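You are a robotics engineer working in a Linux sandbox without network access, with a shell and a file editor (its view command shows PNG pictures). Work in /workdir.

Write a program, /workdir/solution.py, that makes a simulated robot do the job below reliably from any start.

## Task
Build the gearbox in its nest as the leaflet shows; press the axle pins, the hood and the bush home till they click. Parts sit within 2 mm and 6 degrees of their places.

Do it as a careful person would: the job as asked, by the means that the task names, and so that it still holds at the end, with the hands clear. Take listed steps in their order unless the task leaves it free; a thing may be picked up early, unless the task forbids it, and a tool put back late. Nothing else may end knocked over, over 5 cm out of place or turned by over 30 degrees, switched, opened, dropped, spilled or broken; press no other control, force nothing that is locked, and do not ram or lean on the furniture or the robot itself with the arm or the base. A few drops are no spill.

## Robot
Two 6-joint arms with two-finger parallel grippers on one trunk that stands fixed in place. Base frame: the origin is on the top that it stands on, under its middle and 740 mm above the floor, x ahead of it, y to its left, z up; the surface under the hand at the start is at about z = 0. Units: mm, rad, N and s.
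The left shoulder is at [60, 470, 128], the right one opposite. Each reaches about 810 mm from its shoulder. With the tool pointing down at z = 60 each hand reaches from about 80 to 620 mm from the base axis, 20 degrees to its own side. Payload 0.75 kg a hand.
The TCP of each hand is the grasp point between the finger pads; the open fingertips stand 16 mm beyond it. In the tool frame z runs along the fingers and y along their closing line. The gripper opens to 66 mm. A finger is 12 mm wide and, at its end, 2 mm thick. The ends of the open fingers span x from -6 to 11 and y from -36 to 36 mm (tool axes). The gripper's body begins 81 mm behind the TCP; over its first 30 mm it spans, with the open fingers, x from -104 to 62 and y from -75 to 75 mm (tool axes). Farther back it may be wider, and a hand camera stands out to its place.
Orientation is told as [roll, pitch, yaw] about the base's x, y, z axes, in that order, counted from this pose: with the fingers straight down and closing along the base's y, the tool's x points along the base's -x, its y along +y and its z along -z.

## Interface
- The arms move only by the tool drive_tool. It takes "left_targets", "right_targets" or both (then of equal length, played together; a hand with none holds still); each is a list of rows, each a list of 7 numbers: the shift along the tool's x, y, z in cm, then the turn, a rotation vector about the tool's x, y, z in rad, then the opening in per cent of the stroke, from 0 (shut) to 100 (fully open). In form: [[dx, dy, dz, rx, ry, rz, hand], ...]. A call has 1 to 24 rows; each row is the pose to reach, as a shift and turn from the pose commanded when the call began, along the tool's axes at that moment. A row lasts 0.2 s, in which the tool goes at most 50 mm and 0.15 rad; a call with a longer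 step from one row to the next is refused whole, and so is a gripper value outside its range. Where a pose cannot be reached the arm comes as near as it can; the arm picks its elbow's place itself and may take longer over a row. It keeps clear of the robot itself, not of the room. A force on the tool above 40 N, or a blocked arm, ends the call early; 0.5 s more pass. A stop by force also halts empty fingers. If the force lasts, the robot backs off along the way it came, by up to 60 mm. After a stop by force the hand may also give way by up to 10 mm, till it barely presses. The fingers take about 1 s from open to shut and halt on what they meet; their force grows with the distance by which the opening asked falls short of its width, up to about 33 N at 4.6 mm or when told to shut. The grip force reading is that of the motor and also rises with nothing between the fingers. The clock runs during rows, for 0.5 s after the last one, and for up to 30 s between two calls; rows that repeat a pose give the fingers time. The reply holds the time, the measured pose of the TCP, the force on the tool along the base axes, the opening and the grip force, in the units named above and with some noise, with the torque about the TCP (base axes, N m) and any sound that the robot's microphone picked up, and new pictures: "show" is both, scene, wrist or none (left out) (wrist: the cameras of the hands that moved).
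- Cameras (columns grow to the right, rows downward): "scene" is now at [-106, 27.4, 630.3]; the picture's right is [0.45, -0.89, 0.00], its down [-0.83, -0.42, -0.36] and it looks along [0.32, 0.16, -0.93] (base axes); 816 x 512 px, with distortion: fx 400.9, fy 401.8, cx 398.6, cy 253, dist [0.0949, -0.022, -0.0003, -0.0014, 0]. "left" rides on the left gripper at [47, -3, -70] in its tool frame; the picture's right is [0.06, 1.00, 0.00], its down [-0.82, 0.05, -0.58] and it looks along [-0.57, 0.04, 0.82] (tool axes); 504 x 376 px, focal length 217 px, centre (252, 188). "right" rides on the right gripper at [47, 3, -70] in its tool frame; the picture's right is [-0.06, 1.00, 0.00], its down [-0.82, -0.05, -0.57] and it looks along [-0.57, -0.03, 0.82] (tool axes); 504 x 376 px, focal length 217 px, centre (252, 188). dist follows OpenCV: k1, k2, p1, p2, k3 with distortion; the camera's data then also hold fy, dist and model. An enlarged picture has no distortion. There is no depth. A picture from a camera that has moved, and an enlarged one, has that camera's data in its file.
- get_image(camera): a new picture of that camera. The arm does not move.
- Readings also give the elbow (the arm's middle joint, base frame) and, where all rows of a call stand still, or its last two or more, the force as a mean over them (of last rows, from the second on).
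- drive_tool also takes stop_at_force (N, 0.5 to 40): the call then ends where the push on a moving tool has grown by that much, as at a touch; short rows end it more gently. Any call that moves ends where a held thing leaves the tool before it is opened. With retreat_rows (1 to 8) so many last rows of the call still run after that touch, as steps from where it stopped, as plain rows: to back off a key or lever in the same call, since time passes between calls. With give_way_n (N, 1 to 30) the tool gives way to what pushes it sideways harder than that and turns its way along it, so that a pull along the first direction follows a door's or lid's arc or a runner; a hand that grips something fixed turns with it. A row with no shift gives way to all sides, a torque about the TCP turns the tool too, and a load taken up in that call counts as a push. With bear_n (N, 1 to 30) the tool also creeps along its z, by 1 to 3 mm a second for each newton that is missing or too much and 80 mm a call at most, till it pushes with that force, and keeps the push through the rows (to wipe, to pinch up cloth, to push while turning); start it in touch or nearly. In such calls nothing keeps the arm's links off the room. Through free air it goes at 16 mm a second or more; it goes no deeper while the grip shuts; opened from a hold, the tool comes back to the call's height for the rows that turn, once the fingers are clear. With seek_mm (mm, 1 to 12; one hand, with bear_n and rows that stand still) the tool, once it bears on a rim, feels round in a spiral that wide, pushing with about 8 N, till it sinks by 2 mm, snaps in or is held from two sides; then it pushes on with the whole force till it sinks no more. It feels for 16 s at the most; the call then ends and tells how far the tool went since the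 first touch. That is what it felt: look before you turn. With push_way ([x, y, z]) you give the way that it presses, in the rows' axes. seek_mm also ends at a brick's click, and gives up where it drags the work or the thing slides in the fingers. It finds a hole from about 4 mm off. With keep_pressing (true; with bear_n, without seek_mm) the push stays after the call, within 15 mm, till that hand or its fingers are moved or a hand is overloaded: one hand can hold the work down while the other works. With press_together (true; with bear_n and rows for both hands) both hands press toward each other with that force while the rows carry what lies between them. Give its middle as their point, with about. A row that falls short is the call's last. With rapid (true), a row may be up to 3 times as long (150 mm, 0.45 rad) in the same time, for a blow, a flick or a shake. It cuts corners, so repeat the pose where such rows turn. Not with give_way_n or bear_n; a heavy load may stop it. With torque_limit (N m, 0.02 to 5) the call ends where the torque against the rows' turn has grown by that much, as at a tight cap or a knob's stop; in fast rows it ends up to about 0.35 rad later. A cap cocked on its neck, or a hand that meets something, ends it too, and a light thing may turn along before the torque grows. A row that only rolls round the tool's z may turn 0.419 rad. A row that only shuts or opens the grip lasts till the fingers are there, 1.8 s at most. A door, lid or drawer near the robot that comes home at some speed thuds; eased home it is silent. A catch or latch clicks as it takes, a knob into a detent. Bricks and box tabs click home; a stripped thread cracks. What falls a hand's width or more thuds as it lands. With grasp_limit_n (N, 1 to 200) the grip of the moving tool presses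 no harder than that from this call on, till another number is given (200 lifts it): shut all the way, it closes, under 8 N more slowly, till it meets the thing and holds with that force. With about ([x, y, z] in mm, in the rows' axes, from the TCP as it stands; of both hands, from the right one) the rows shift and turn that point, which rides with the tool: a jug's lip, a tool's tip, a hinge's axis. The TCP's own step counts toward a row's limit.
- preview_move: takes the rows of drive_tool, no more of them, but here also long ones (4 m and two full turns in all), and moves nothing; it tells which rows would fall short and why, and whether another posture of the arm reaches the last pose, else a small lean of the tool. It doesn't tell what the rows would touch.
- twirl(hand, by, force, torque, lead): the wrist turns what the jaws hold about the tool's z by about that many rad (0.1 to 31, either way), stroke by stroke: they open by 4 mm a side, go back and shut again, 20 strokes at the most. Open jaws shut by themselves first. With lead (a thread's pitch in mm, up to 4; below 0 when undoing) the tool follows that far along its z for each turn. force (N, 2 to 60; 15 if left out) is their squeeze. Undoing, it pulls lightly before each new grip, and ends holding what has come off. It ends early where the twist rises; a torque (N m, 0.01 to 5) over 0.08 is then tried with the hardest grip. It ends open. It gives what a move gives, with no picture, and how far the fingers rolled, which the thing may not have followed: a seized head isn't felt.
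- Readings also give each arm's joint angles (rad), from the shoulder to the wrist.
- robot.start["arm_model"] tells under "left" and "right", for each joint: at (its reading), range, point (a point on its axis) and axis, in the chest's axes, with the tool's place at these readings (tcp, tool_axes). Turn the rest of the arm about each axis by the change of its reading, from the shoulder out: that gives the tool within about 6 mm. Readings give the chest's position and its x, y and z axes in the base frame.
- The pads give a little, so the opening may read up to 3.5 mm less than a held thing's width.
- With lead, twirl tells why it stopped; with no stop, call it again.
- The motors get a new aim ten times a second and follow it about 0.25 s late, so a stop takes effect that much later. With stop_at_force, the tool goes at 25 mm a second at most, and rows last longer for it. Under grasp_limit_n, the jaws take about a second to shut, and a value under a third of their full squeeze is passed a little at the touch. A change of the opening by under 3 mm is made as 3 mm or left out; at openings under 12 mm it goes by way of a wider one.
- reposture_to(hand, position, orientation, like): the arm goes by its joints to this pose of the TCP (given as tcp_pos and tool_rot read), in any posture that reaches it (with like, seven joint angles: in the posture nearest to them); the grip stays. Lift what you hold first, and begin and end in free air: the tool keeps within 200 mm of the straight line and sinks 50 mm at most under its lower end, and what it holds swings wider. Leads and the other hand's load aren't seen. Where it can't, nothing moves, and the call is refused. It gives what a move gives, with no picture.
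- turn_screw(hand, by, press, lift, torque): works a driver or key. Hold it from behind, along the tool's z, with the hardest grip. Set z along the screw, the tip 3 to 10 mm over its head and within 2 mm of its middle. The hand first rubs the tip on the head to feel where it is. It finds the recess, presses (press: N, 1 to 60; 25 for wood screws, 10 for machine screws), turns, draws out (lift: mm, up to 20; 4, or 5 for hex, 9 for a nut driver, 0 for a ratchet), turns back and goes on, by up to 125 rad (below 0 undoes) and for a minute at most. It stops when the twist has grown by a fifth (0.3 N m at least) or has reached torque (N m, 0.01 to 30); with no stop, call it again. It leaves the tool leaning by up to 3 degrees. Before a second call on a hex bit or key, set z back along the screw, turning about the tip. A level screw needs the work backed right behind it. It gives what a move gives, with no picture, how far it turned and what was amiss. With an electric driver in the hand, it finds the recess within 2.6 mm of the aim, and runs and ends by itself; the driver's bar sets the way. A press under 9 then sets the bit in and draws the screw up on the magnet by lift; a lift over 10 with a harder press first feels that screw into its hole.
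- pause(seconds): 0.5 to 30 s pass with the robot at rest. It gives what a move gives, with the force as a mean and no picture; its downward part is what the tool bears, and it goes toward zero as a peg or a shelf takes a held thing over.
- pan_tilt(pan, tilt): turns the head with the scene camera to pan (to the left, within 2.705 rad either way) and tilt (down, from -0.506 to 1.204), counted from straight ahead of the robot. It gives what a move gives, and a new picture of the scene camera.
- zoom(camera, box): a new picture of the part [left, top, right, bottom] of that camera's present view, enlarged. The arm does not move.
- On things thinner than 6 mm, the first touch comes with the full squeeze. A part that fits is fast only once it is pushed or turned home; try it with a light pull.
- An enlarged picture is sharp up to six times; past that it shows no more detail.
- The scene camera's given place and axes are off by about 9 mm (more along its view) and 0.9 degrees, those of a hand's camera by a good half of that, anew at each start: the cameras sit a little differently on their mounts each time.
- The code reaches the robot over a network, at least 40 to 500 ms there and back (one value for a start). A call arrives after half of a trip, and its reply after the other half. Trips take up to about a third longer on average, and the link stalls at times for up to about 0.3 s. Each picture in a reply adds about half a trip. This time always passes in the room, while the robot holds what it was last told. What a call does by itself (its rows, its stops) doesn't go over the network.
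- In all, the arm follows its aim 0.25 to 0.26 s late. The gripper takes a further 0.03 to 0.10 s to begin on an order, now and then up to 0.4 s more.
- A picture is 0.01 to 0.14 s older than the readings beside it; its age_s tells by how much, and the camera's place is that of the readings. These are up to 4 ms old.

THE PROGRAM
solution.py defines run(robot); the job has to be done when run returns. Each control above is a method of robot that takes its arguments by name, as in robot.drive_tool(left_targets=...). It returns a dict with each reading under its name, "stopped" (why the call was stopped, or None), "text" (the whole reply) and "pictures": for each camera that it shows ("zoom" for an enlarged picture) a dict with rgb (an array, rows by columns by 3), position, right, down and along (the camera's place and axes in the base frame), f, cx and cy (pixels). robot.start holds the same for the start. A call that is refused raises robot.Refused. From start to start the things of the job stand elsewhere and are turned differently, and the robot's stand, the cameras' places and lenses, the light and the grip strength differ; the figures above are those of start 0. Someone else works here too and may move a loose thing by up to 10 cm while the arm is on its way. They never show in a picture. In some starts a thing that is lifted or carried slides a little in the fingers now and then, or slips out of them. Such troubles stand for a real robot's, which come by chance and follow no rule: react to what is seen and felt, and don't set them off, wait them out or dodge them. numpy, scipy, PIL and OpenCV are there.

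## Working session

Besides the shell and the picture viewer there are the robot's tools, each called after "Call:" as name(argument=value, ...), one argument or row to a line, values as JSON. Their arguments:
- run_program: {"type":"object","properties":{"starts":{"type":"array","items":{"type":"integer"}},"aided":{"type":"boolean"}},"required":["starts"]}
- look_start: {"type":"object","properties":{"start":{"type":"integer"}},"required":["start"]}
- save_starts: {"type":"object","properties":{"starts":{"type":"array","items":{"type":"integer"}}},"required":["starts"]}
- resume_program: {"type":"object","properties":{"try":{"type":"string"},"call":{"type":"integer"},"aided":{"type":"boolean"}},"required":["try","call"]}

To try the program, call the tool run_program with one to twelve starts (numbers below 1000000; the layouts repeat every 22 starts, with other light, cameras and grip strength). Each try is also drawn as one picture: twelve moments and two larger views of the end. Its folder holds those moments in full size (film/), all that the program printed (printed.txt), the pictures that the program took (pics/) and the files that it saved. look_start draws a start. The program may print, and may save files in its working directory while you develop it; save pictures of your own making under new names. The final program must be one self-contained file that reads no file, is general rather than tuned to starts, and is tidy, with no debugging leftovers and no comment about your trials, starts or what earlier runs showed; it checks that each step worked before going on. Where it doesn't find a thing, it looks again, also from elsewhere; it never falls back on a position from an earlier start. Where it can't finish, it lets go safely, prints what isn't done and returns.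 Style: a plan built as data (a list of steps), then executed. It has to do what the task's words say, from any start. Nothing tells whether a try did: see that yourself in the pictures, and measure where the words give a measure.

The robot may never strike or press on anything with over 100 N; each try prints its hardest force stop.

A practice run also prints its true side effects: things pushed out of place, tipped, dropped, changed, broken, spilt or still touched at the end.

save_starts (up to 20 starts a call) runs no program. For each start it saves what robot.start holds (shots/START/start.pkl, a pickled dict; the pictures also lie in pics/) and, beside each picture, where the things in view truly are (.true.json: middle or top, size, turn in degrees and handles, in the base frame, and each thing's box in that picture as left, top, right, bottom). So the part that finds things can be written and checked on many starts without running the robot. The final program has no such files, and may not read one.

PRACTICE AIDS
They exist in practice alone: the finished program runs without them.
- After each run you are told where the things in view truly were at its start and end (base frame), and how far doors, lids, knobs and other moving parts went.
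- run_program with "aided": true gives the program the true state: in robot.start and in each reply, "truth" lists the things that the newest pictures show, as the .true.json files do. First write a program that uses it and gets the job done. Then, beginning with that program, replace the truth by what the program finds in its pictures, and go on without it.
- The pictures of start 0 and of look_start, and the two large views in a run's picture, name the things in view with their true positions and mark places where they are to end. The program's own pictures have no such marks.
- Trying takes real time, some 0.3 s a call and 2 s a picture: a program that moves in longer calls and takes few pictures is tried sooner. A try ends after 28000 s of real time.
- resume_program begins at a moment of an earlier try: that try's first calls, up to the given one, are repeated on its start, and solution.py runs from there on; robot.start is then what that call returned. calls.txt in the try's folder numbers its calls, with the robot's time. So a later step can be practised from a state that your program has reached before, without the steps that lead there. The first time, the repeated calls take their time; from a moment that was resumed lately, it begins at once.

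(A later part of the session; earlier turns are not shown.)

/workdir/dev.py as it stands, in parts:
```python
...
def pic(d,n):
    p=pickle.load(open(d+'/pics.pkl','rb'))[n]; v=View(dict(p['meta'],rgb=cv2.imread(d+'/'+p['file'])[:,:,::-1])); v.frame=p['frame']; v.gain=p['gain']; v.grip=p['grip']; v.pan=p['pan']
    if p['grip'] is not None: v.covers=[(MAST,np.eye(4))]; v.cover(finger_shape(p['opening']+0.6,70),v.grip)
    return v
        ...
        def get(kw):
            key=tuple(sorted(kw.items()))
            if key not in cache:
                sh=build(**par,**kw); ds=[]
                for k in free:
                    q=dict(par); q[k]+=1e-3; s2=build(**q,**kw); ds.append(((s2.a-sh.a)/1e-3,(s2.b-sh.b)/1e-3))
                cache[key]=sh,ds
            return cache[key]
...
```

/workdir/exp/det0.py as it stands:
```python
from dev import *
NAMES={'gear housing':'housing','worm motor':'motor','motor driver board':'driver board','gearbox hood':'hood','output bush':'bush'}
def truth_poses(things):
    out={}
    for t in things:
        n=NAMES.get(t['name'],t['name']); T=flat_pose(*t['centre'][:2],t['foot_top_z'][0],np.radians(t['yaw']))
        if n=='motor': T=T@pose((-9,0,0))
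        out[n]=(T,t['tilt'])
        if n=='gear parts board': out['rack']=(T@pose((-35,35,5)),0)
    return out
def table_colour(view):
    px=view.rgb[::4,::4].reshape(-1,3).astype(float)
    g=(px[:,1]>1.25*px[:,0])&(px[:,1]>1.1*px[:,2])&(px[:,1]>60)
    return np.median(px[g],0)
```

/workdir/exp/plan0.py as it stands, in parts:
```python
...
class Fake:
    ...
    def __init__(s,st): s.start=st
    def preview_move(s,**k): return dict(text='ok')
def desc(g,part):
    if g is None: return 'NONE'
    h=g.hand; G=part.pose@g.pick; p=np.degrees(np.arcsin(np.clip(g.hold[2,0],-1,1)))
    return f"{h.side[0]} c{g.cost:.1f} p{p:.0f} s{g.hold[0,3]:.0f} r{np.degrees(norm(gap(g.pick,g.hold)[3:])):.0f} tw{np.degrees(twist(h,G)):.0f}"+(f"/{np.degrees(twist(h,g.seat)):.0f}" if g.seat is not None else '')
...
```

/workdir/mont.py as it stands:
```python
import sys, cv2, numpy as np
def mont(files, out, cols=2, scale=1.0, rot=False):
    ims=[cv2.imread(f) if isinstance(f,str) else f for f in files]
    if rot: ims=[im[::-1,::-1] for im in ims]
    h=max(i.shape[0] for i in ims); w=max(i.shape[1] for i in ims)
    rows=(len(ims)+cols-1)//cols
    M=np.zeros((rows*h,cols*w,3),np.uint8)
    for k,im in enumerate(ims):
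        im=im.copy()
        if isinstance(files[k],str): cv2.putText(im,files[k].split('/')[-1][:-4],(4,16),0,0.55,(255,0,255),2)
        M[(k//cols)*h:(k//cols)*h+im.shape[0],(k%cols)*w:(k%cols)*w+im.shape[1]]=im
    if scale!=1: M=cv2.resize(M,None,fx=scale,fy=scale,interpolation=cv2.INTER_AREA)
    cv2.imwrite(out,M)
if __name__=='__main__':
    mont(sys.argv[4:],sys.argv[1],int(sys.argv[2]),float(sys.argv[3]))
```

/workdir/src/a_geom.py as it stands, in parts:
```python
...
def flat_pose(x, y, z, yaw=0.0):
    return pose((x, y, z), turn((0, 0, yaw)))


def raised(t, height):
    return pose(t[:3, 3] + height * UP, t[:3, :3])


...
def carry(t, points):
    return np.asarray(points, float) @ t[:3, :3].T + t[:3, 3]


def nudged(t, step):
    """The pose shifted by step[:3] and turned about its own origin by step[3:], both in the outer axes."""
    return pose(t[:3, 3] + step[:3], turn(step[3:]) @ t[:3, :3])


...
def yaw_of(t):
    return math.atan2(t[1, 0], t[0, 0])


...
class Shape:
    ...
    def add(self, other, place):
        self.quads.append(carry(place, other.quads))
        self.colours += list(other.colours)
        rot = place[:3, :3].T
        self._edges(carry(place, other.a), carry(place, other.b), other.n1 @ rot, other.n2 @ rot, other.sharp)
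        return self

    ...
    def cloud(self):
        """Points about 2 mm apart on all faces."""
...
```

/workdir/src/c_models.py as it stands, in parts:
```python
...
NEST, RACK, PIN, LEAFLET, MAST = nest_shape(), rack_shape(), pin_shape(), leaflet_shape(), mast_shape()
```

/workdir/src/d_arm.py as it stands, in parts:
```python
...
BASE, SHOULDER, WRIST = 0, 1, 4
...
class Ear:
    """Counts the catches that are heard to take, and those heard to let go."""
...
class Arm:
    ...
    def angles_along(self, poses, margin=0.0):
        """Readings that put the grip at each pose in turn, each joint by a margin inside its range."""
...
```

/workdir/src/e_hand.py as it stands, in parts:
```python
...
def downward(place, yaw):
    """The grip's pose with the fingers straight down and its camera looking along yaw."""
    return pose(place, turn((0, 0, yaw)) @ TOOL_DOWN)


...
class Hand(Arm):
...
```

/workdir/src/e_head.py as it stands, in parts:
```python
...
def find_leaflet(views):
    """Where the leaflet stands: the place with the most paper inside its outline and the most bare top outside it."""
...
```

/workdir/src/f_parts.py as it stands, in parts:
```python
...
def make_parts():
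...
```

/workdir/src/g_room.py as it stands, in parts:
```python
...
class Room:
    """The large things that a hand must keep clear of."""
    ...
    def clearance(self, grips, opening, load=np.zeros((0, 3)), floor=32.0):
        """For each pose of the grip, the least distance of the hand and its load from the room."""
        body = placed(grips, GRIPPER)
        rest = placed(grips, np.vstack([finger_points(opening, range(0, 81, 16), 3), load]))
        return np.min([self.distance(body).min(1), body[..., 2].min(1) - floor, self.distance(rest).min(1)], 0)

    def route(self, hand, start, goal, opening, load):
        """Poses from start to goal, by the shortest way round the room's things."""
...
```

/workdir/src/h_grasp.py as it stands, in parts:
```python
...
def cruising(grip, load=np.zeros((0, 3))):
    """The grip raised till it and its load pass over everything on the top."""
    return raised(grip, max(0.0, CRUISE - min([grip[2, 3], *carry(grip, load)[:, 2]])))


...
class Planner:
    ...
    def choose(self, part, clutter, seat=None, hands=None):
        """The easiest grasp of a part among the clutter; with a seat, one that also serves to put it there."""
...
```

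Call:
run_program(
  starts=[116,110,114],
  aided=true,
)

```text
start 116: the program ran to its end; ended at 369 s after 300 calls; force stops 0; side effects: none; picture: runs/037_start116/film.png
truly, at the start (base frame, mm): gear housing middle [314.0, -185.0, 15.0], turned -80.0 degrees; white gear middle [257.0, 170.0, 18.0], turned 101.0 degrees; yellow gear middle [245.0, 229.0, 18.0], turned 101.0 degrees; red gear middle [269.0, 111.0, 18.0], turned 101.0 degrees; output gear middle [256.0, 283.0, 10.0], turned 130.0 degrees; worm motor middle [67.0, -333.0, 8.0], turned 27.0 degrees; motor driver board middle [36.0, -94.0, 12.0], turned -92.0 degrees; gearbox hood middle [-86.0, 280.0, 10.0], turned -101.0 degrees; output bush middle [272.0, -58.0, 6.0], turned -73.0 degrees; gear parts board middle [213.0, 161.0, 9.0], turned 101.0 degrees; housing parts board middle [66.0, -168.0, 6.0], turned 96.0 degrees
truly, at the end (base frame, mm): gear housing middle [80.0, 70.0, 23.0], turned 90.0 degrees; white gear middle [258.0, 169.0, 18.0], turned 102.0 degrees; yellow gear middle [245.0, 228.0, 18.0], turned 102.0 degrees; red gear middle [270.0, 110.0, 18.0], turned 102.0 degrees; output gear middle [256.0, 283.0, 10.0], turned 130.0 degrees; worm motor middle [67.0, -333.0, 8.0], turned 27.0 degrees; motor driver board middle [36.0, -94.0, 12.0], turned -92.0 degrees; axle pin middle [73.0, 91.0, 23.0], turned 77.0 degrees; gearbox hood middle [-86.0, 280.0, 10.0], turned -101.0 degrees; output bush middle [272.0, -58.0, 6.0], turned -73.0 degrees; gear parts board middle [214.0, 160.0, 9.0], turned 102.0 degrees; housing parts board middle [66.0, -168.0, 6.0], turned 96.0 degrees
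The gearbox is built.

start 110: the program ran to its end; ended at 418 s after 330 calls; force stops 0; side effects: none; picture: runs/037_start110/film.png
truly, at the start (base frame, mm): gear housing middle [14.0, -171.0, 20.0], turned 179.0 degrees; white gear middle [120.0, 200.0, 18.0], turned 90.0 degrees; yellow gear middle [120.0, 260.0, 18.0], turned 90.0 degrees; red gear middle [120.0, 140.0, 18.0], turned 90.0 degrees; output gear middle [188.0, 216.0, 10.0], turned -162.0 degrees; worm motor middle [108.0, -213.0, 13.0], turned -78.0 degrees; motor driver board middle [194.0, -18.0, 7.0], turned 44.0 degrees; gearbox hood middle [-114.0, 224.0, 10.0], turned 16.0 degrees; output bush middle [217.0, -83.0, 6.0], turned -90.0 degrees; gear parts board middle [75.0, 200.0, 9.0], turned 90.0 degrees; housing parts board middle [42.0, -239.0, 6.0], turned 79.0 degrees
truly, at the end (base frame, mm): gear housing middle [80.0, -30.0, 23.0], turned 90.0 degrees; white gear middle [120.0, 199.0, 18.0], turned 90.0 degrees; yellow gear middle [120.0, 259.0, 18.0], turned 90.0 degrees; red gear middle [120.0, 139.0, 18.0], turned 90.0 degrees; output gear middle [188.0, 216.0, 10.0], turned -162.0 degrees; worm motor middle [108.0, -213.0, 13.0], turned -78.0 degrees; motor driver board middle [194.0, -18.0, 7.0], turned 44.0 degrees; axle pin middle [72.0, -45.0, 23.0], turned 164.0 degrees; axle pin middle [72.0, -9.0, 23.0], turned 166.0 degrees; gearbox hood middle [-114.0, 224.0, 10.0], turned 16.0 degrees; output bush middle [217.0, -83.0, 6.0], turned -90.0 degrees; gear parts board middle [75.0, 199.0, 9.0], turned 90.0 degrees; housing parts board middle [42.0, -239.0, 6.0], turned 79.0 degrees
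The gearbox is built.

start 114: the program ran to its end; ended at 419 s after 324 calls; force stops 0; side effects: none; picture: runs/037_start114/film.png
truly, at the start (base frame, mm): gear housing middle [31.0, -176.0, 20.0], turned 164.0 degrees; white gear middle [167.0, 213.0, 18.0], turned 82.0 degrees; yellow gear middle [175.0, 272.0, 18.0], turned 82.0 degrees; red gear middle [158.0, 154.0, 18.0], turned 82.0 degrees; output gear middle [256.0, 102.0, 10.0], turned -34.0 degrees; worm motor middle [223.0, 34.0, 8.0], turned -54.0 degrees; motor driver board middle [309.0, -34.0, 7.0], turned -85.0 degrees; gearbox hood middle [-116.0, 233.0, 10.0], turned 89.0 degrees; output bush middle [278.0, -271.0, 6.0], turned -48.0 degrees; housing parts board middle [122.0, -181.0, 6.0], turned 93.0 degrees; gear parts board middle [122.0, 219.0, 9.0], turned 82.0 degrees
truly, at the end (base frame, mm): gear housing middle [130.0, 20.0, 23.0], turned 90.0 degrees; white gear middle [167.0, 212.0, 18.0], turned 83.0 degrees; yellow gear middle [174.0, 271.0, 18.0], turned 83.0 degrees; red gear middle [159.0, 152.0, 18.0], turned 83.0 degrees; output gear middle [256.0, 102.0, 10.0], turned -34.0 degrees; worm motor middle [223.0, 34.0, 8.0], turned -54.0 degrees; motor driver board middle [309.0, -34.0, 7.0], turned -85.0 degrees; axle pin middle [122.0, 41.0, 23.0], turned 90.0 degrees; gearbox hood middle [-116.0, 233.0, 10.0], turned 89.0 degrees; output bush middle [278.0, -271.0, 6.0], turned -48.0 degrees; gear parts board middle [122.0, 217.0, 9.0], turned 83.0 degrees; housing parts board middle [122.0, -181.0, 6.0], turned 93.0 degrees
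The gearbox is built.
```

```bash
cd /workdir; for s in 116 110 114; do echo "# $s"; grep -h "WEDGE\|  press \|wiggled\|snap\|pop\|  seat \|SETBACK\|SECURE\|== press" runs/037_start$s/out.txt | cut -c1-90 | tail -n +2; done
```

```text
# 116
== press the first axle pin home call 98 clock 154.2
WEDGE mode 2 -89.68 [-1.67  0.99  1.58  0.17  0.38 -0.32]
   ! 169 drive_tool None snap []
== press the second axle pin home call 173 clock 228.8
WEDGE mode 0 -0.15 [-0.89 -2.33  4.17 -0.09 -0.67 -0.19]
  press 6 [ 0.08 -1.1   3.35 -0.08 -0.55 -0.25] [-0.3 -7.  14.1]
   ! 222 drive_tool None snap []
  press 11 [-0.03  1.06 -1.32  0.43 -0.54 -0.27] [-0.6 -8.8 20.2]
== press the third axle pin home call 226 clock 284.4
WEDGE mode 1 89.32 [ 0.49 -0.19  4.71  0.68  0.93  0.33]
  seat 0.71 75 [ 0.1   0.1   4.93 -0.21 -0.44  0.06] pic 99
  press 6 [ 0.59  3.39  2.07  1.44 -0.16  0.28] [ 1.2 -7.6 10.9]
   ! 296 drive_tool None snap []
  press 11 [-0.07  1.07  0.44  0.74 -0.32  0.42] [ 0.4 -3.  18.4]
# 110
== press the first axle pin home call 103 clock 160.4
WEDGE mode 0 -179.68 [-1.34 -0.41  2.11  0.01  0.01 -0.71]
   ! 174 drive_tool None snap []
  press 6 [-1.34  0.24  0.62  0.12  0.01 -0.79] [  2.3 -10.3  16.1]
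== press the second axle pin home call 178 clock 236.2
WEDGE mode 1 89.85 [ 0.6   1.12  7.84  0.14  0.3  -0.16]
  seat 0.54 74 [-0.12  0.04  8.12  1.02  0.54 -0.09] pic 91
   ! 247 drive_tool None snap []
  press 6 [-0.81  1.52  1.42  1.93  0.02  0.22] [-0.1  1.2 11.7]
== press the third axle pin home call 250 clock 321.6
WEDGE mode 2 -179.62 [-0.35  0.18  5.85  1.23  0.79 -0.45]
  seat 0.68 62 [-0.12 -0.01  6.85  0.68 -0.38  0.05] pic 105
  press 6 [ 0.69  0.13  4.31  0.91 -0.01 -0.78] [-0.7 -3.5 13.8]
   ! 326 drive_tool None snap []
  press 11 [ 0.22  0.79  0.16  1.07  0.16 -0.56] [ 0.5 -4.5 20.8]
# 114
== press the first axle pin home call 98 clock 163.2
WEDGE mode 0 0.02 [ 0.24 -2.13  1.37 -0.42 -0.47 -0.14]
   ! 173 drive_tool None snap []
  press 6 [-0.33 -0.33 -0.08 -0.13 -0.45 -0.2 ] [-1.1  0.  11.7]
== press the second axle pin home call 177 clock 243.8
WEDGE mode 1 -89.56 [ 0.12 -0.88  5.63  0.18  0.41 -0.29]
  seat 0.6 30 [-0.35 -0.1   3.06 -0.6   1.73 -0.07] pic 89
  press 6 [-0.16 -0.67  4.56  0.89 -0.04 -0.08] [-1.5  0.1 12.9]
   ! 251 drive_tool None snap []
  press 11 [ 0.93  0.46  0.04  1.49 -0.03  0.03] [ 0.   1.2 14.3]
== press the third axle pin home call 254 clock 334.4
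WEDGE mode 2 89.43 [1.31 0.24 9.32 0.58 0.36 0.13]
  seat 0.76 78 [ 0.23  0.01  5.93  0.28  0.09 -0.02] pic 103
  press 6 [-0.46  0.52  4.02  0.96 -0.29  0.07] [ 1.1 -7.6 13.4]
   ! 320 drive_tool None snap []
  press 11 [-0.78  1.22 -0.22  1.48 -0.23  0.12] [ 1.  -9.2 20.9]
```

```bash
cd /workdir && sed -n '1,3p' runs/036_start116/calls.txt | cut -c1-200; cat > /tmp/q.py <<'EOF'
from dev import *
L=pickle.load(open('runs/036_start116/log.pkl','rb'))
for i,l in enumerate(L[205:262],206):
    r=l['r']
    if l['call']=='drive_tool': print(i,len(list(l['args'].values())[0]),np.round(r['left_tcp_pos'],1),np.round(r['left_wrist_force']),r['left_opening'],round(r['clock'],1))
EOF
./r /tmp/q.py | sed -n 1,42p; sed -n '236,242p' runs/036_start116/calls.txt | cut -c1-100
```

```text
1 3.4 s drive_tool
2 6.4 s drive_tool
3 7.7 s pan_tilt
206 3 [80.4 69.1 52.8] [0. 2. 3.] 2.6 264.0
207 3 [80.6 69.2 51.5] [0. 2. 3.] 2.6 265.2
208 3 [80.6 68.3 49.7] [-0.  5.  3.] 2.6 266.4
209 3 [80.6 68.4 49.2] [1. 2. 5.] 2.6 267.6
210 3 [80.7 68.3 48.8] [-1. -1.  7.] 2.6 268.7
211 3 [80.5 68.3 48.4] [ 0. -1.  7.] 2.6 269.9
212 3 [80.7 67.5 47. ] [-2. 12. 12.] 2.6 271.1
213 3 [80.7 66.7 46.7] [ 0.  6. 16.] 2.6 272.2
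214 6 [80.7 66.6 46.5] [-1. -1. 19.] 2.6 274.0
215 1 [80.7 66.6 46.5] [-1.  6. -2.] 2.6 274.8
216 1 [80.8 65.9 46.7] [ 0. -2.  0.] 11.8 275.7
217 5 [80.4 64.5 58.5] [ 1.  4. -3.] 11.8 277.3
218 4 [79.6 63.8 80.6] [ 1. -4.  1.] 11.8 278.7
219 3 [78.3 91.  79.5] [ 1. -0. -2.] 11.8 279.9
222 16 [297.8 292.7 215.3] [ 1.  0. -1.] 11.8 284.8
224 16 [81.6 74.7 61.5] [-1.  3. -2.] 0.0 288.8
227 3 [82.7 69.6 60.6] [-0.  5. -3.] 0.0 291.0
228 3 [81.7 69.5 60.8] [ 1.  1. -1.] 0.0 292.2
229 3 [80.2 67.7 60.6] [ 1. -0. -2.] 0.0 293.3
230 3 [79.9 67.8 59.6] [-0.  3.  2.] 0.0 294.5
231 3 [80.2 68.9 57.8] [-1.  5.  2.] 0.0 295.9
232 3 [80.9 68.8 57.6] [ 0. -0.  2.] 0.0 297.1
233 3 [80.9 68.7 57.3] [0. 5. 5.] 0.0 298.2
234 3 [81.1 68.  57.3] [-1.  8.  9.] 0.0 299.4
235 6 [81.4 67.8 57.1] [ 1. -2. 15.] 0.0 301.4
236 6 [81.5 67.6 56.8] [ 0. -1. 21.] 0.0 303.2
237 6 [81.6 67.4 56.3] [ 0. -6. 32.] 0.0 305.0
238 6 [81.9 67.5 56.1] [-0.  1. 37.] 0.0 306.8
239 1 [81.8 67.5 56.3] [-1.  1.  1.] 0.0 307.5
240 5 [80.6 67.4 87.7] [ 1. -0. -1.] 0.0 309.1
241 3 [78.4 95.7 86.9] [-1.  2. -2.] 0.0 310.3
244 16 [297.5 291.  216.9] [ 1.  0. -0.] 0.0 315.0
250 12 [181.4 153.3  72. ] [ 2. -3. -0.] 17.0 318.9
255 7 [179.4 149.8  49.3] [-0. -1. -0.] 17.0 321.8
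258 5 [179.5 151.1  37.4] [-1.  6. -3.] 17.0 323.6
259 3 [179.7 151.   36.7] [-2.  2. -3.] 17.0 324.9
260 1 [179.4 150.5  36.8] [ 1. -3.  0.] 2.6 326.0
261 5 [179.  148.9  49.8] [ 1. -2. -0.] 2.6 327.6
262 3 [179.3 148.1  60.1] [ 2. -6.  1.] 2.6 328.8
236 303.2 s drive_tool
237 305.0 s drive_tool
238 306.8 s drive_tool
239 307.5 s drive_tool
240 309.1 s drive_tool
241 310.3 s drive_tool
242 310.3 s get_image
```

```bash
cd /workdir && cp solution.py /tmp/keep.py && cat > solution.py <<'EOF'
import math, numpy as np
def run(robot):
    def go(rows):
        r = robot.drive_tool(left_targets=rows)
        print(np.round(r['left_tcp_pos'],1), np.round(r['left_wrist_force']), r.get('heard'), r['stopped'])
    for R in (0.3, 0.4):
        last = np.zeros(2)
        for a in list(np.arange(1, 13) * math.pi / 6):
            p = R * np.array([math.sin(a), math.sin(3 * a)])
            d = p - last; last = p
            go([[float(d[0]), float(d[1]), 0, 0, 0, 0, 0]])
    go([[0,0,-3,0,0,0,30]]*3)
    robot.zoom(camera='left', box=[190,150,314,243])
    robot.get_image(camera='left')
EOF
```

```text
(no output)
```

Call:
resume_program(
  try="036_start116",
  call=236,
  aided=true,
)

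```text
start 116: the program ran to its end; ended at 323 s after 27 calls; force stops 0; side effects: none; picture: runs/038_start116/film.png
truly, at the start (base frame, mm): gear housing middle [314.0, -185.0, 15.0], turned -80.0 degrees; white gear middle [257.0, 170.0, 18.0], turned 101.0 degrees; yellow gear middle [245.0, 229.0, 18.0], turned 101.0 degrees; red gear middle [269.0, 111.0, 18.0], turned 101.0 degrees; output gear middle [256.0, 283.0, 10.0], turned 130.0 degrees; worm motor middle [67.0, -333.0, 8.0], turned 27.0 degrees; motor driver board middle [36.0, -94.0, 12.0], turned -92.0 degrees; gearbox hood middle [-86.0, 280.0, 10.0], turned -101.0 degrees; output bush middle [272.0, -58.0, 6.0], turned -73.0 degrees; gear parts board middle [213.0, 161.0, 9.0], turned 101.0 degrees; housing parts board middle [66.0, -168.0, 6.0], turned 96.0 degrees
truly, at the end (base frame, mm): gear housing middle [80.0, 70.0, 23.0], turned 90.0 degrees; red gear middle [270.0, 110.0, 18.0], turned 102.0 degrees; worm motor middle [67.0, -333.0, 8.0], turned 27.0 degrees; motor driver board middle [36.0, -94.0, 12.0], turned -92.0 degrees; axle pin middle [72.0, 55.0, 23.0], turned 75.0 degrees; axle pin middle [83.0, 72.0, 23.0], turned 60.0 degrees; gearbox hood middle [-86.0, 280.0, 10.0], turned -101.0 degrees; output bush middle [272.0, -58.0, 6.0], turned -73.0 degrees; gear parts board middle [214.0, 160.0, 9.0], turned 102.0 degrees; housing parts board middle [66.0, -168.0, 6.0], turned 96.0 degrees; gearbox leaflet middle [-175.0, -59.0, 133.0], turned 94.0 degrees
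[82.6 68.9 55.9] [-1. -6. 24.] None None
[81.7 71.5 52. ] [ 0. -5. 22.] snap None
[80.2 71.7 52.2] [ 3. -8. 21.] None None
[80.1 71.8 52.2] [ 0. -7. 21.] None None
[81.4 71.9 52.3] [-1. -2. 20.] None None
[81.2 71.9 52.3] [ 0.  4. 18.] None None
[79.8 71.5 52.2] [ 2.  7. 16.] None None
[79.7 71.  52.2] [-0.  9. 15.] None None
[81.6 70.2 52.3] [-2. 10. 17.] None None
[81.5 69.9 52.3] [-1. 10. 17.] None None
[80.4 69.7 52.1] [ 2.  3. 20.] None None
[80.3 69.7 52.1] [ 0. -4. 22.] None None
[82.1 70.4 52.2] [-2. -7. 22.] None None
[82.  71.4 52. ] [ 2. -8. 22.] None None
[79.2 72.1 52.2] [  4. -10.  22.] None None
[79.6 72.1 52.3] [-0. -2. 20.] None None
[82.2 72.4 52. ] [-2.  4. 16.] None None
[82.2 72.  52. ] [-0.  7. 16.] None None
[79.9 70.8 52. ] [ 1.  9. 16.] None None
[80.4 69.5 52.1] [-2. 10. 18.] None None
[81.9 69.8 52.1] [-4. 11. 17.] None None
[81.6 69.6 52.1] [-1. 11. 18.] None None
[80.3 69.4 52.1] [ 3. -1. 21.] None None
[80.3 69.7 52.1] [ 0. -7. 22.] None None
[80.5 78.5 58.8] [-0.  2. -6.] None None
```

```bash
cd /workdir && ./build exp/devlog.py && mkdir -p bak && cp -r src bak/src_039
```

```text
(no output)
```

Call:
run_program(
  starts=[117,118,119,120,121,123,124,125,126,127],
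)

```text
start 117: the program ran to its end; ended at 375 s after 272 calls; force stops 0; side effects: none; picture: runs/039_start117/film.png
truly, at the start (base frame, mm): gear housing middle [307.0, -276.0, 15.0], turned -63.0 degrees; white gear middle [169.0, 196.0, 18.0], turned 116.0 degrees; yellow gear middle [143.0, 250.0, 18.0], turned 116.0 degrees; red gear middle [195.0, 142.0, 18.0], turned 116.0 degrees; output gear middle [47.0, 336.0, 10.0], turned -152.0 degrees; worm motor middle [-13.0, -103.0, 8.0], turned -81.0 degrees; motor driver board middle [201.0, -123.0, 7.0], turned -171.0 degrees; gearbox hood middle [-158.0, 235.0, 10.0], turned 179.0 degrees; output bush middle [183.0, -80.0, 6.0], turned -128.0 degrees; gear parts board middle [128.0, 177.0, 9.0], turned 116.0 degrees; housing parts board middle [65.0, -265.0, 6.0], turned 90.0 degrees
truly, at the end (base frame, mm): gear housing middle [80.0, -30.0, 23.0], turned 90.0 degrees; white gear middle [169.0, 197.0, 18.0], turned 116.0 degrees; yellow gear middle [143.0, 251.0, 18.0], turned 116.0 degrees; red gear middle [195.0, 143.0, 18.0], turned 116.0 degrees; output gear middle [47.0, 336.0, 10.0], turned -152.0 degrees; worm motor middle [-13.0, -103.0, 8.0], turned -81.0 degrees; motor driver board middle [201.0, -123.0, 7.0], turned -171.0 degrees; axle pin middle [72.0, -45.0, 23.0], turned 135.0 degrees; axle pin middle [72.0, -9.0, 23.0], turned -179.0 degrees; gearbox hood middle [-158.0, 235.0, 10.0], turned 179.0 degrees; output bush middle [183.0, -80.0, 6.0], turned -128.0 degrees; gear parts board middle [128.0, 178.0, 9.0], turned 116.0 degrees; housing parts board middle [65.0, -265.0, 6.0], turned 90.0 degrees
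Setback: no hand can take the motor as it lies
Setback: no hand can take the motor as it lies
Setback: no hand can take the motor as it lies
Setback: no hand can take the motor as it lies
Setback: no hand can take the motor as it lies
Setback: no hand can take the motor as it lies
Setback: no hand can take the motor as it lies
Not done: lay the motor into its pocket; set the driver board on its studs; put the white gear on its pin; put the yellow gear on its pin; put the red gear on its pin; put the output gear on its shaft; press the hood home; press the bush home

start 118: the program ran to its end; ended at 1034 s after 737 calls; force stops 0; side effects: none; picture: runs/039_start118/film.png
truly, at the start (base frame, mm): gear housing middle [150.0, -329.0, 17.0], turned 159.0 degrees; white gear middle [272.0, 236.0, 18.0], turned 69.0 degrees; yellow gear middle [293.0, 292.0, 18.0], turned 69.0 degrees; red gear middle [251.0, 180.0, 18.0], turned 69.0 degrees; output gear middle [2.0, 258.0, 10.0], turned -2.0 degrees; worm motor middle [263.0, -216.0, 8.0], turned 17.0 degrees; motor driver board middle [158.0, 107.0, 16.0], turned -54.0 degrees; gearbox hood middle [-115.0, 214.0, 10.0], turned -119.0 degrees; output bush middle [316.0, -33.0, 6.0], turned -161.0 degrees; gear parts board middle [230.0, 252.0, 9.0], turned 69.0 degrees; housing parts board middle [85.0, -190.0, 6.0], turned 82.0 degrees
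truly, at the end (base frame, mm): gear housing middle [130.0, 20.0, 23.0], turned 90.0 degrees; output gear middle [130.0, 63.0, 38.0], turned 22.0 degrees; gearbox hood middle [130.0, 20.0, 28.0], turned 90.0 degrees; output bush middle [131.0, 63.0, 42.0], turned -141.0 degrees; gear parts board middle [230.0, 250.0, 9.0], turned 70.0 degrees; housing parts board middle [85.0, -190.0, 6.0], turned 82.0 degrees
Setback: the fingers missed the red gear
Setback: the hood slipped out of the fingers
The gearbox is built.

start 119: the program ran to its end; ended at 1012 s after 692 calls; force stops 0; side effects: none; picture: runs/039_start119/film.png
truly, at the start (base frame, mm): gear housing middle [59.0, -207.0, 20.0], turned -24.0 degrees; white gear middle [169.0, 222.0, 18.0], turned 88.0 degrees; yellow gear middle [171.0, 282.0, 18.0], turned 88.0 degrees; red gear middle [167.0, 162.0, 18.0], turned 88.0 degrees; output gear middle [-21.0, 129.0, 10.0], turned -83.0 degrees; worm motor middle [89.0, -338.0, 8.0], turned 43.0 degrees; motor driver board middle [174.0, 83.0, 18.0], turned 2.0 degrees; gearbox hood middle [-46.0, 233.0, 10.0], turned 6.0 degrees; output bush middle [195.0, -198.0, 11.0], turned 46.0 degrees; housing parts board middle [142.0, -175.0, 6.0], turned 99.0 degrees; gear parts board middle [124.0, 224.0, 9.0], turned 88.0 degrees
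truly, at the end (base frame, mm): gear housing middle [130.0, 20.0, 23.0], turned 90.0 degrees; output gear middle [131.0, 64.0, 38.0], turned -108.0 degrees; gearbox hood middle [130.0, 20.0, 28.0], turned 90.0 degrees; output bush middle [131.0, 63.0, 42.0], turned 53.0 degrees; gear parts board middle [124.0, 223.0, 9.0], turned 88.0 degrees; housing parts board middle [142.0, -175.0, 6.0], turned 99.0 degrees
The gearbox is built.

start 120: the program ran to its end; ended at 1066 s after 679 calls; force stops 0; side effects: none; picture: runs/039_start120/film.png
truly, at the start (base frame, mm): gear housing middle [321.0, -117.0, 15.0], turned -52.0 degrees; white gear middle [192.0, 281.0, 18.0], turned 116.0 degrees; yellow gear middle [166.0, 335.0, 18.0], turned 116.0 degrees; red gear middle [219.0, 228.0, 18.0], turned 116.0 degrees; output gear middle [130.0, 136.0, 13.0], turned -13.0 degrees; worm motor middle [148.0, -231.0, 13.0], turned 125.0 degrees; motor driver board middle [129.0, 50.0, 15.0], turned -57.0 degrees; gearbox hood middle [-109.0, 253.0, 10.0], turned 66.0 degrees; output bush middle [-22.0, -152.0, 6.0], turned -55.0 degrees; gear parts board middle [152.0, 262.0, 9.0], turned 116.0 degrees; housing parts board middle [113.0, -211.0, 6.0], turned 89.0 degrees
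truly, at the end (base frame, mm): gear housing middle [130.0, 20.0, 23.0], turned 90.0 degrees; output gear middle [131.0, 63.0, 38.0], turned -6.0 degrees; gearbox hood middle [130.0, 20.0, 28.0], turned 90.0 degrees; output bush middle [131.0, 63.0, 42.0], turned -68.0 degrees; gear parts board middle [152.0, 261.0, 9.0], turned 116.0 degrees; housing parts board middle [113.0, -211.0, 6.0], turned 89.0 degrees
The gearbox is built.

start 121: the program ran to its end; ended at 758 s after 621 calls; force stops 0; side effects: none; picture: runs/039_start121/film.png
truly, at the start (base frame, mm): gear housing middle [66.0, -155.0, 20.0], turned 177.0 degrees; white gear middle [227.0, 272.0, 18.0], turned 68.0 degrees; yellow gear middle [249.0, 327.0, 18.0], turned 68.0 degrees; red gear middle [205.0, 216.0, 18.0], turned 68.0 degrees; output gear middle [253.0, 121.0, 10.0], turned 6.0 degrees; worm motor middle [234.0, -17.0, 8.0], turned 49.0 degrees; motor driver board middle [21.0, -283.0, 10.0], turned -148.0 degrees; gearbox hood middle [-17.0, 235.0, 10.0], turned -4.0 degrees; output bush middle [204.0, -385.0, 6.0], turned -171.0 degrees; gear parts board middle [185.0, 289.0, 9.0], turned 68.0 degrees; housing parts board middle [87.0, -188.0, 6.0], turned 81.0 degrees
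truly, at the end (base frame, mm): gear housing middle [130.0, 20.0, 23.0], turned 90.0 degrees; output gear middle [130.0, 63.0, 38.0], turned -10.0 degrees; gearbox hood middle [130.0, 20.0, 28.0], turned 90.0 degrees; output bush middle [130.0, 63.0, 42.0], turned 113.0 degrees; gear parts board middle [186.0, 288.0, 9.0], turned 69.0 degrees; housing parts board middle [87.0, -188.0, 6.0], turned 81.0 degrees
The gearbox is built.

start 123: the program ran to its end; ended at 266 s after 338 calls; force stops 0; side effects: none; picture: runs/039_start123/film.png
truly, at the start (base frame, mm): gear housing middle [6.0, -151.0, 20.0], turned -87.0 degrees; white gear middle [215.0, 247.0, 18.0], turned 79.0 degrees; yellow gear middle [227.0, 306.0, 18.0], turned 79.0 degrees; red gear middle [203.0, 189.0, 18.0], turned 79.0 degrees; output gear middle [188.0, -2.0, 16.0], turned 155.0 degrees; worm motor middle [324.0, -145.0, 8.0], turned -177.0 degrees; motor driver board middle [247.0, -56.0, 7.0], turned -122.0 degrees; gearbox hood middle [-41.0, 280.0, 10.0], turned 179.0 degrees; output bush middle [239.0, -146.0, 6.0], turned 66.0 degrees; gear parts board middle [171.0, 256.0, 9.0], turned 79.0 degrees; housing parts board middle [90.0, -183.0, 6.0], turned 100.0 degrees
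truly, at the end (base frame, mm): gear housing middle [6.0, -151.0, 20.0], turned -87.0 degrees; white gear middle [215.0, 247.0, 18.0], turned 79.0 degrees; yellow gear middle [227.0, 306.0, 18.0], turned 79.0 degrees; red gear middle [203.0, 189.0, 18.0], turned 79.0 degrees; output gear middle [257.0, 12.0, 10.0], turned -163.0 degrees; worm motor middle [324.0, -145.0, 8.0], turned -177.0 degrees; motor driver board middle [247.0, -56.0, 7.0], turned -122.0 degrees; axle pin middle [129.0, 229.0, 17.0], turned 79.0 degrees; gearbox hood middle [-41.0, 280.0, 10.0], turned 179.0 degrees; output bush middle [239.0, -146.0, 6.0], turned 66.0 degrees; gear parts board middle [171.0, 256.0, 9.0], turned 79.0 degrees; housing parts board middle [90.0, -183.0, 6.0], turned 100.0 degrees
Setback: no hand can take the housing as it lies
Setback: no hand can take the housing as it lies
Setback: no hand can take the housing as it lies
Setback: no hand can take the housing as it lies
Setback: no hand can take the housing as it lies
Setback: no hand can take the housing as it lies
Setback: no hand can take the housing as it lies
Not done: set the housing into the nest; press the first axle pin home; press the second axle pin home; press the third axle pin home; lay the motor into its pocket; set the driver board on its studs; put the white gear on its pin; put the yellow gear on its pin; put the red gear on its pin; put the output gear on its shaft; press the hood home; press the bush home

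start 124: the program ran to its end; ended at 1004 s after 822 calls; force stops 0; side effects: none; picture: runs/039_start124/film.png
truly, at the start (base frame, mm): gear housing middle [28.0, -250.0, 20.0], turned -99.0 degrees; white gear middle [99.0, 221.0, 18.0], turned 72.0 degrees; yellow gear middle [117.0, 278.0, 18.0], turned 72.0 degrees; red gear middle [81.0, 164.0, 18.0], turned 72.0 degrees; output gear middle [222.0, 205.0, 10.0], turned -56.0 degrees; worm motor middle [-36.0, -122.0, 8.0], turned 121.0 degrees; motor driver board middle [263.0, -362.0, 7.0], turned -52.0 degrees; gearbox hood middle [229.0, -69.0, 10.0], turned -177.0 degrees; output bush middle [189.0, -180.0, 6.0], turned -109.0 degrees; gear parts board middle [56.0, 235.0, 9.0], turned 72.0 degrees; housing parts board middle [65.0, -265.0, 6.0], turned 90.0 degrees
truly, at the end (base frame, mm): gear housing middle [80.0, -30.0, 23.0], turned 90.0 degrees; white gear middle [72.0, -44.0, 20.0], turned 50.0 degrees; yellow gear middle [82.0, -27.0, 24.0], turned 111.0 degrees; red gear middle [72.0, -8.0, 29.0], turned 136.0 degrees; output gear middle [81.0, 14.0, 38.0], turned -15.0 degrees; worm motor middle [89.0, -64.0, 19.0], turned 90.0 degrees; motor driver board middle [65.0, -73.0, 23.0], turned -90.0 degrees; axle pin middle [72.0, -45.0, 23.0], turned 104.0 degrees; axle pin middle [82.0, -27.0, 23.0], turned 119.0 degrees; axle pin middle [72.0, -9.0, 23.0], turned 149.0 degrees; gearbox hood middle [80.0, -29.0, 28.0], turned 90.0 degrees; output bush middle [81.0, 14.0, 42.0], turned -142.0 degrees; housing parts board middle [65.0, -265.0, 6.0], turned 90.0 degrees; gear parts board middle [57.0, 234.0, 9.0], turned 73.0 degrees
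Setback: the driver board has moved
The gearbox is built.

start 125: the program ran to its end; ended at 1205 s after 722 calls; force stops 0; side effects: none; picture: runs/039_start125/film.png
truly, at the start (base frame, mm): gear housing middle [10.0, -187.0, 19.0], turned 70.0 degrees; white gear middle [283.0, 233.0, 18.0], turned 73.0 degrees; yellow gear middle [301.0, 290.0, 18.0], turned 73.0 degrees; red gear middle [265.0, 176.0, 18.0], turned 73.0 degrees; output gear middle [74.0, 126.0, 10.0], turned -152.0 degrees; worm motor middle [316.0, -139.0, 8.0], turned -60.0 degrees; motor driver board middle [284.0, -301.0, 7.0], turned -53.0 degrees; gearbox hood middle [-35.0, 200.0, 10.0], turned -66.0 degrees; output bush middle [263.0, -214.0, 6.0], turned 123.0 degrees; gear parts board middle [240.0, 246.0, 9.0], turned 73.0 degrees; housing parts board middle [107.0, -195.0, 6.0], turned 87.0 degrees
truly, at the end (base frame, mm): gear housing middle [130.0, 20.0, 23.0], turned 90.0 degrees; output gear middle [131.0, 63.0, 38.0], turned -141.0 degrees; gearbox hood middle [130.0, 20.0, 28.0], turned 90.0 degrees; output bush middle [131.0, 63.0, 42.0], turned 142.0 degrees; gear parts board middle [241.0, 247.0, 9.0], turned 73.0 degrees; housing parts board middle [107.0, -195.0, 6.0], turned 87.0 degrees
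Setback: the motor has moved
The gearbox is built.

start 126: the program ran to its end; ended at 893 s after 723 calls; force stops 0; side effects: none; picture: runs/039_start126/film.png
truly, at the start (base frame, mm): gear housing middle [275.0, -90.0, 15.0], turned 86.0 degrees; white gear middle [157.0, 222.0, 18.0], turned 86.0 degrees; yellow gear middle [161.0, 282.0, 18.0], turned 86.0 degrees; red gear middle [152.0, 163.0, 18.0], turned 86.0 degrees; output gear middle [-46.0, 242.0, 10.0], turned 140.0 degrees; worm motor middle [300.0, -241.0, 8.0], turned -50.0 degrees; motor driver board middle [126.0, 26.0, 15.0], turned -16.0 degrees; gearbox hood middle [290.0, 105.0, 10.0], turned 136.0 degrees; output bush middle [60.0, -112.0, 11.0], turned -65.0 degrees; gear parts board middle [112.0, 226.0, 9.0], turned 86.0 degrees
truly, at the end (base frame, mm): gear housing middle [130.0, 20.0, 23.0], turned 90.0 degrees; output gear middle [131.0, 63.0, 38.0], turned 173.0 degrees; gearbox hood middle [130.0, 20.0, 28.0], turned 90.0 degrees; output bush middle [131.0, 63.0, 42.0], turned -82.0 degrees; gear parts board middle [112.0, 226.0, 9.0], turned 86.0 degrees; housing parts board middle [82.0, -190.0, 6.0], turned 80.0 degrees
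The gearbox is built.

start 127: the program ran to its end; ended at 996 s after 636 calls; force stops 0; side effects: none; picture: runs/039_start127/film.png
truly, at the start (base frame, mm): gear housing middle [352.0, -164.0, 15.0], turned -15.0 degrees; white gear middle [171.0, 262.0, 18.0], turned 82.0 degrees; yellow gear middle [179.0, 322.0, 18.0], turned 82.0 degrees; red gear middle [163.0, 203.0, 18.0], turned 82.0 degrees; output gear middle [45.0, 293.0, 13.0], turned -123.0 degrees; worm motor middle [190.0, -288.0, 12.0], turned 77.0 degrees; motor driver board middle [295.0, -47.0, 7.0], turned 158.0 degrees; gearbox hood middle [-128.0, 216.0, 10.0], turned -161.0 degrees; output bush middle [279.0, 91.0, 6.0], turned -68.0 degrees; gear parts board middle [126.0, 268.0, 9.0], turned 82.0 degrees; housing parts board middle [102.0, -221.0, 6.0], turned 118.0 degrees
truly, at the end (base frame, mm): gear housing middle [130.0, 20.0, 23.0], turned 90.0 degrees; output gear middle [130.0, 62.0, 38.0], turned -81.0 degrees; gearbox hood middle [130.0, 20.0, 28.0], turned 90.0 degrees; output bush middle [131.0, 63.0, 42.0], turned -86.0 degrees; gear parts board middle [127.0, 268.0, 9.0], turned 83.0 degrees; housing parts board middle [102.0, -221.0, 6.0], turned 118.0 degrees
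The gearbox is built.
```

```bash
cd /workdir && cat exp/plan0.py; cat > /tmp/q.py <<'EOF'
from dev import *
import collections,re
for run in ('039_start117','039_start123'):
    L=pickle.load(open('runs/%s/log.pkl'%run,'rb'))
    P=[(i,l) for i,l in enumerate(L) if l['call']=='preview_move']
    print(run,len(P),len(L))
    c=collections.Counter()
    for i,l in P[-30:]:
        t=l['r']['text']; c[(list(l['args'])[0],re.sub(r'[\d.]+','#',t)[:200])]+=1
    for k,v in c.most_common(6): print(v,k)
    print(P[-1][0],P[-1][1]['r']['text'][:900])
EOF
./r /tmp/q.py; grep -h "search\|SETB\|==\|plan" runs/039_start117/out.txt | cut -c1-150 | tail -32 | head -26
```

```text
from det0 import *
NESTS={0:(80,-30),7:(80,-30),14:(80,-30),21:(80,-30),2:(80,70),6:(80,70),5:(130,-30)}
LEAF={0:(-90,-105),1:(-78,-55),2:(-70,-15),3:(-74,-155),4:(-74,-115),5:(-70,-95),6:(-78,-55),7:(-122,-205),8:(-82,-160),9:(-66,-165),10:(-82,-70)}
class Fake:
    Refused=KeyError
    def __init__(s,st): s.start=st
    def preview_move(s,**k): return dict(text='ok')
def desc(g,part):
    if g is None: return 'NONE'
    h=g.hand; G=part.pose@g.pick; p=np.degrees(np.arcsin(np.clip(g.hold[2,0],-1,1)))
    return f"{h.side[0]} c{g.cost:.1f} p{p:.0f} s{g.hold[0,3]:.0f} r{np.degrees(norm(gap(g.pick,g.hold)[3:])):.0f} tw{np.degrees(twist(h,G)):.0f}"+(f"/{np.degrees(twist(h,g.seat)):.0f}" if g.seat is not None else '')
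if __name__=='__main__':
  robot=Fake(pickle.load(open('shots/0/start.pkl','rb'))); hands=[Hand(robot,'right',Ear()),Hand(robot,'left',Ear())]
  for h in hands: h.q=h.angles_along([downward((300,h.sign*300,200),-h.sign*.6)])[0]; h.aim=h.q
  for s in map(int,sys.argv[1:]):
    d=glob.glob(f'runs/021_start{44+s}/truth.json')
    TP=truth_poses(json.load(open(d[0])).values() if d else json.load(open(f'shots/{s}/pics/000_scene.true.json'))['things'])
    room=Room(); room.leaflet=flat_pose(*LEAF.get(s,(-70,-100)),0); pl=Planner(robot,hands,room); parts=make_parts()
    nest=flat_pose(*NESTS.get(s,(130,20)),0,np.pi/2); H=raised(nest,8); out=[]; t0=time.time()
    for n,p in parts.items(): p.pose=TP['rack'][0]@pose((35*int(n[-1])-70,0,0)) if p.pin else TP[n][0] if n in TP else None
    for n in ['housing','pin 1','pin 2','pin 3','motor','driver board','white gear','yellow gear','red gear','output gear','hood','bush']:
        p=parts[n]
        if p.pose is not None:
            tree=cKDTree(np.vstack([carry(nest,NEST.cloud()),carry(TP['rack'][0],RACK.cloud())]+[carry(o.pose,o.shape.cloud()) for o in parts.values() if o is not p and o.pose is not None and (o.seated or norm(gap(o.pose,H)[:2])>80)]))
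            g=pl.choose(p,tree,H@p.seat); t=desc(g,p)
            if g is None or g.cost>12: t+=' ALT '+desc(pl.choose(p,tree),p)
            if g is None or g.cost>5: out.append(n[:6]+' '+t)
        p.pose=H@p.seat; p.seated=True
    print(s,round(time.time()-t0),' | '.join(out),flush=True)
039_start117 35 272
21 ('left_targets', 'every row is in reach')
7 ('left_targets', "left hand would fall short: row #, #, #, #, #, #, # (row #: the arm would meet the robot's body; short by # mm and # rad; no clear posture reaches the last pose from here; it does with the tool turned")
2 ('right_targets', 'every row is in reach')
271 left hand would fall short: row 12, 13, 14, 15, 16, 17, 18 (row 12: the arm would meet the robot's body; short by 32.0 mm and 0.017 rad; no clear posture reaches the last pose from here; it does with the tool turned by [-0.332, -0.401, -0.035] rad about the base axes)
039_start123 208 338
12 ('left_targets', "left hand would fall short: row #, #, #, #, #, # (row #: the arm would meet the robot's body; short by # mm and # rad; another posture of the arm reaches the last pose)")
10 ('left_targets', "left hand would fall short: row #, #, #, #, # (row #: the arm would meet the robot's body; short by # mm and # rad; another posture of the arm reaches the last pose)")
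7 ('left_targets', "left hand would fall short: row #, #, #, #, #, #, # (row #: the arm would meet the robot's body; short by # mm and # rad; another posture of the arm reaches the last pose)")
1 ('right_targets', 'every row is in reach')
337 left hand would fall short: row 13, 14, 15, 16, 17 (row 13: the arm would meet the robot's body; short by 45.0 mm and 0.0 rad; another posture of the arm reaches the last pose)
  search 72 [0.58 0.58] [ 303.71 -280.77    1.1 ] -63.72 0.51
  search 25 [0.46 0.46] [-16.07 -94.79   2.91] -81.88 1.31
  search 18 [0.65 0.63] [ 197.31 -125.5     3.96] 8.58 0.85
  search 21 [0.48 0.44] [ 49.3  330.86   0.76] 7.16 1.17
  search 71 [0.76 0.25] [-155.13  235.58   -5.31] 177.84 0.92
  search 13 [0.56 0.61] [181.08 -82.85   0.55] 2.86 3.67
  search 15 [0.6  0.62] [169.64 192.67  11.89] 3.99 1.12
  search 16 [0.5  0.52] [145.71 248.62   8.23] 11.94 1.37
  search 17 [0.44 0.44] [196.35 138.65   9.4 ] 7.11 1.14
== clear the nest call 53 clock 83.8
== set the housing into the nest call 53 clock 83.8
  plan right 7.65 pitch 12.03 shift [-42.   0.] twist [-108.95    2.11]
  plan right 7.63 pitch 12.03 shift [-42.   0.] twist [-108.91    2.11]
== press the first axle pin home call 99 clock 165.0
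  search 48 [0.86 0.85] [113.72 127.55   0.36] 115.1 0.42
  plan left 1.16 pitch 0.0 shift [0. 0.] twist [-0.27 28.38]
  plan left 1.16 pitch 0.0 shift [0. 0.] twist [-0.18 28.38]
== press the second axle pin home call 161 clock 226.7
  plan left 0.39 pitch 0.0 shift [0. 0.] twist [ 1.38 42.18]
  plan left 0.39 pitch 0.0 shift [0. 0.] twist [ 1.43 42.18]
== press the third axle pin home call 214 clock 286.5
  plan left 2.54 pitch 12.03 shift [0. 0.] twist [ 3.23 73.26]
  plan left 2.52 pitch 12.03 shift [0. 0.] twist [ 3.15 73.26]
== lay the motor into its pocket call 264 clock 343.5
SETBACK no hand can take the motor as it lies
SETBACK no hand can take the motor as it lies
```

```bash
cd /workdir && grep -h -A3 "== lay the motor" runs/0*_start{95,51,29}/out.txt | grep plan; grep -h -A3 "== set the housing" runs/0*_start{101,35,57,13}/out.txt 2>/dev/null| grep plan; cat > exp/why.py <<'EOF'
from plan0 import *
import dev,collections
def setup(run):
    d='runs/'+run; F=pickle.load(open(d+'/fits.pkl','rb'))
    robot=Fake(pickle.load(open('shots/0/start.pkl','rb'))); hands=[Hand(robot,'left',Ear()),Hand(robot,'right',Ear())]
    for h in hands: h.q=h.angles_along([downward((300,h.sign*300,200),-h.sign*.6)])[0]; h.aim=h.q
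    return robot,hands
def why(pl,hand,grip,opening):
    try:
        way = pl.room.route(hand, cruising(hand.grip), cruising(grip), opening, np.zeros((0, 3)))
    except Setback: return 'route'
    way += [raised(cruising(grip), 20)] + [nudged(grip, np.r_[x, y, 0, 0, 0, 0.02 * x]) for x, y in ((0, 0), (3, 0), (0, 3), (-3, 0), (0, -3))]
    try: path = hand.angles_along(way, 0.06)
    except Setback: return 'range'
    return 'wrist %.2f end %.2f'%(min(q[WRIST] for q in path),path[-1][WRIST])
if __name__=='__main__':
  for run,name,P,leaf,nest in (('039_start117','motor',flat_pose(-13,-99,0,math.radians(-81)),(-122,-205),(80,-30)),('039_start123','housing',flat_pose(6,-151,4.6,math.radians(-87)),None,(130,20))):
    robot,hands=setup(run); d='runs/'+run
    views=[pic(d,k) for k,p in enumerate(pickle.load(open(d+'/pics.pkl','rb'))) if p.get('pan') is not None][:2]
    room=Room(); room.leaflet=find_leaflet(views).pose; print('leaflet',room.leaflet[:2,3],np.degrees(yaw_of(room.leaflet)))
    pl=Planner(robot,hands,room); p=make_parts()[name]; p.pose=P; N=flat_pose(*nest,0,np.pi/2); tree=cKDTree(carry(N,NEST.cloud()))
    def easiest(options,where,most=30):
        seen=set()
        for g in sorted((o for o in options if np.isfinite(o.cost)),key=lambda o:o.cost):
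            G=where@g.pick; k=(g.hand.side,G.round(1).tobytes())
            if k in seen: continue
            seen.add(k)
            if len(seen)<16: print('  ',desc(g,p),why(pl,g.hand,G,g.opening),'clear %.0f'%room.clearance([G],g.opening)[0])
        print(len(seen),len(options))
    pl.easiest=easiest
    pl.choose(p,tree,None)
EOF
./r exp/why.py
```

```text
  plan right 3.64 pitch 24.06 shift [0. 0.] twist [ -3.1  -70.31]
  plan right 7.02 pitch 12.03 shift [0. 0.] twist [ -6.62 -65.38]
leaflet [-126. -210.] -1.5000000000000002
   r c2.1 p-24 s0 r0 tw-2 wrist 0.35 end 0.35 clear 31
   r c4.0 p-36 s0 r0 tw-2 range clear 20
   r c4.0 p-24 s0 r10 tw2 wrist 0.38 end 0.40 clear 33
   r c4.0 p-24 s0 r10 tw-6 wrist 0.41 end 0.44 clear 32
   r c6.1 p-36 s0 r10 tw4 wrist 0.16 end 0.22 clear 17
   r c6.1 p-36 s0 r10 tw-8 wrist 0.23 end 0.29 clear 17
   l c13.8 p0 s0 r10 tw16 range clear 16
   r c15.0 p-12 s0 r10 tw-0 wrist 0.66 end 0.68 clear 3
   l c15.2 p0 s0 r0 tw16 wrist 1.45 end 1.48 clear 7
   l c15.4 p-12 s0 r17 tw20 route clear 15
   r c17.2 p-12 s0 r17 tw-6 wrist 0.75 end 0.78 clear 9
   l c19.3 p0 s0 r10 tw16 wrist 1.35 end 1.39 clear 4
   r c22.6 p36 s0 r17 tw168 wrist 0.42 end 0.47 clear 6
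   l c22.8 p12 s0 r17 tw20 range clear 25
14 84
leaflet [ -74. -155.] 4.5
   r c0.0 p0 s0 r0 tw-7 wrist 0.86 end 0.86 clear 24
   r c0.5 p0 s7 r0 tw-7 wrist 0.85 end 0.85 clear 31
   r c0.7 p0 s-7 r0 tw-6 wrist 0.87 end 0.87 clear 18
   r c0.8 p-12 s0 r0 tw-7 wrist 0.60 end 0.60 clear 37
   r c1.2 p-12 s-7 r0 tw-6 wrist 0.60 end 0.60 clear 37
   r c1.2 p-12 s7 r0 tw-7 wrist 0.59 end 0.59 clear 37
   r c2.1 p-24 s0 r0 tw-7 wrist 0.31 end 0.32 clear 36
   r c2.6 p-24 s-7 r0 tw-6 wrist 0.31 end 0.32 clear 37
   r c2.6 p-24 s7 r0 tw-7 wrist 0.31 end 0.31 clear 36
   r c3.2 p0 s25 r0 tw-7 wrist 0.84 end 0.84 clear 37
   r c3.9 p-12 s-25 r0 tw-6 wrist 0.63 end 0.63 clear 27
   r c3.9 p-12 s25 r0 tw-7 wrist 0.59 end 0.59 clear 37
   r c4.0 p-36 s0 r0 tw-7 wrist 0.05 end 0.11 clear 20
   r c4.3 p0 s42 r0 tw-8 wrist 0.83 end 0.83 clear 37
   r c4.5 p-36 s-7 r0 tw-6 wrist 0.05 end 0.11 clear 20
42 196
```

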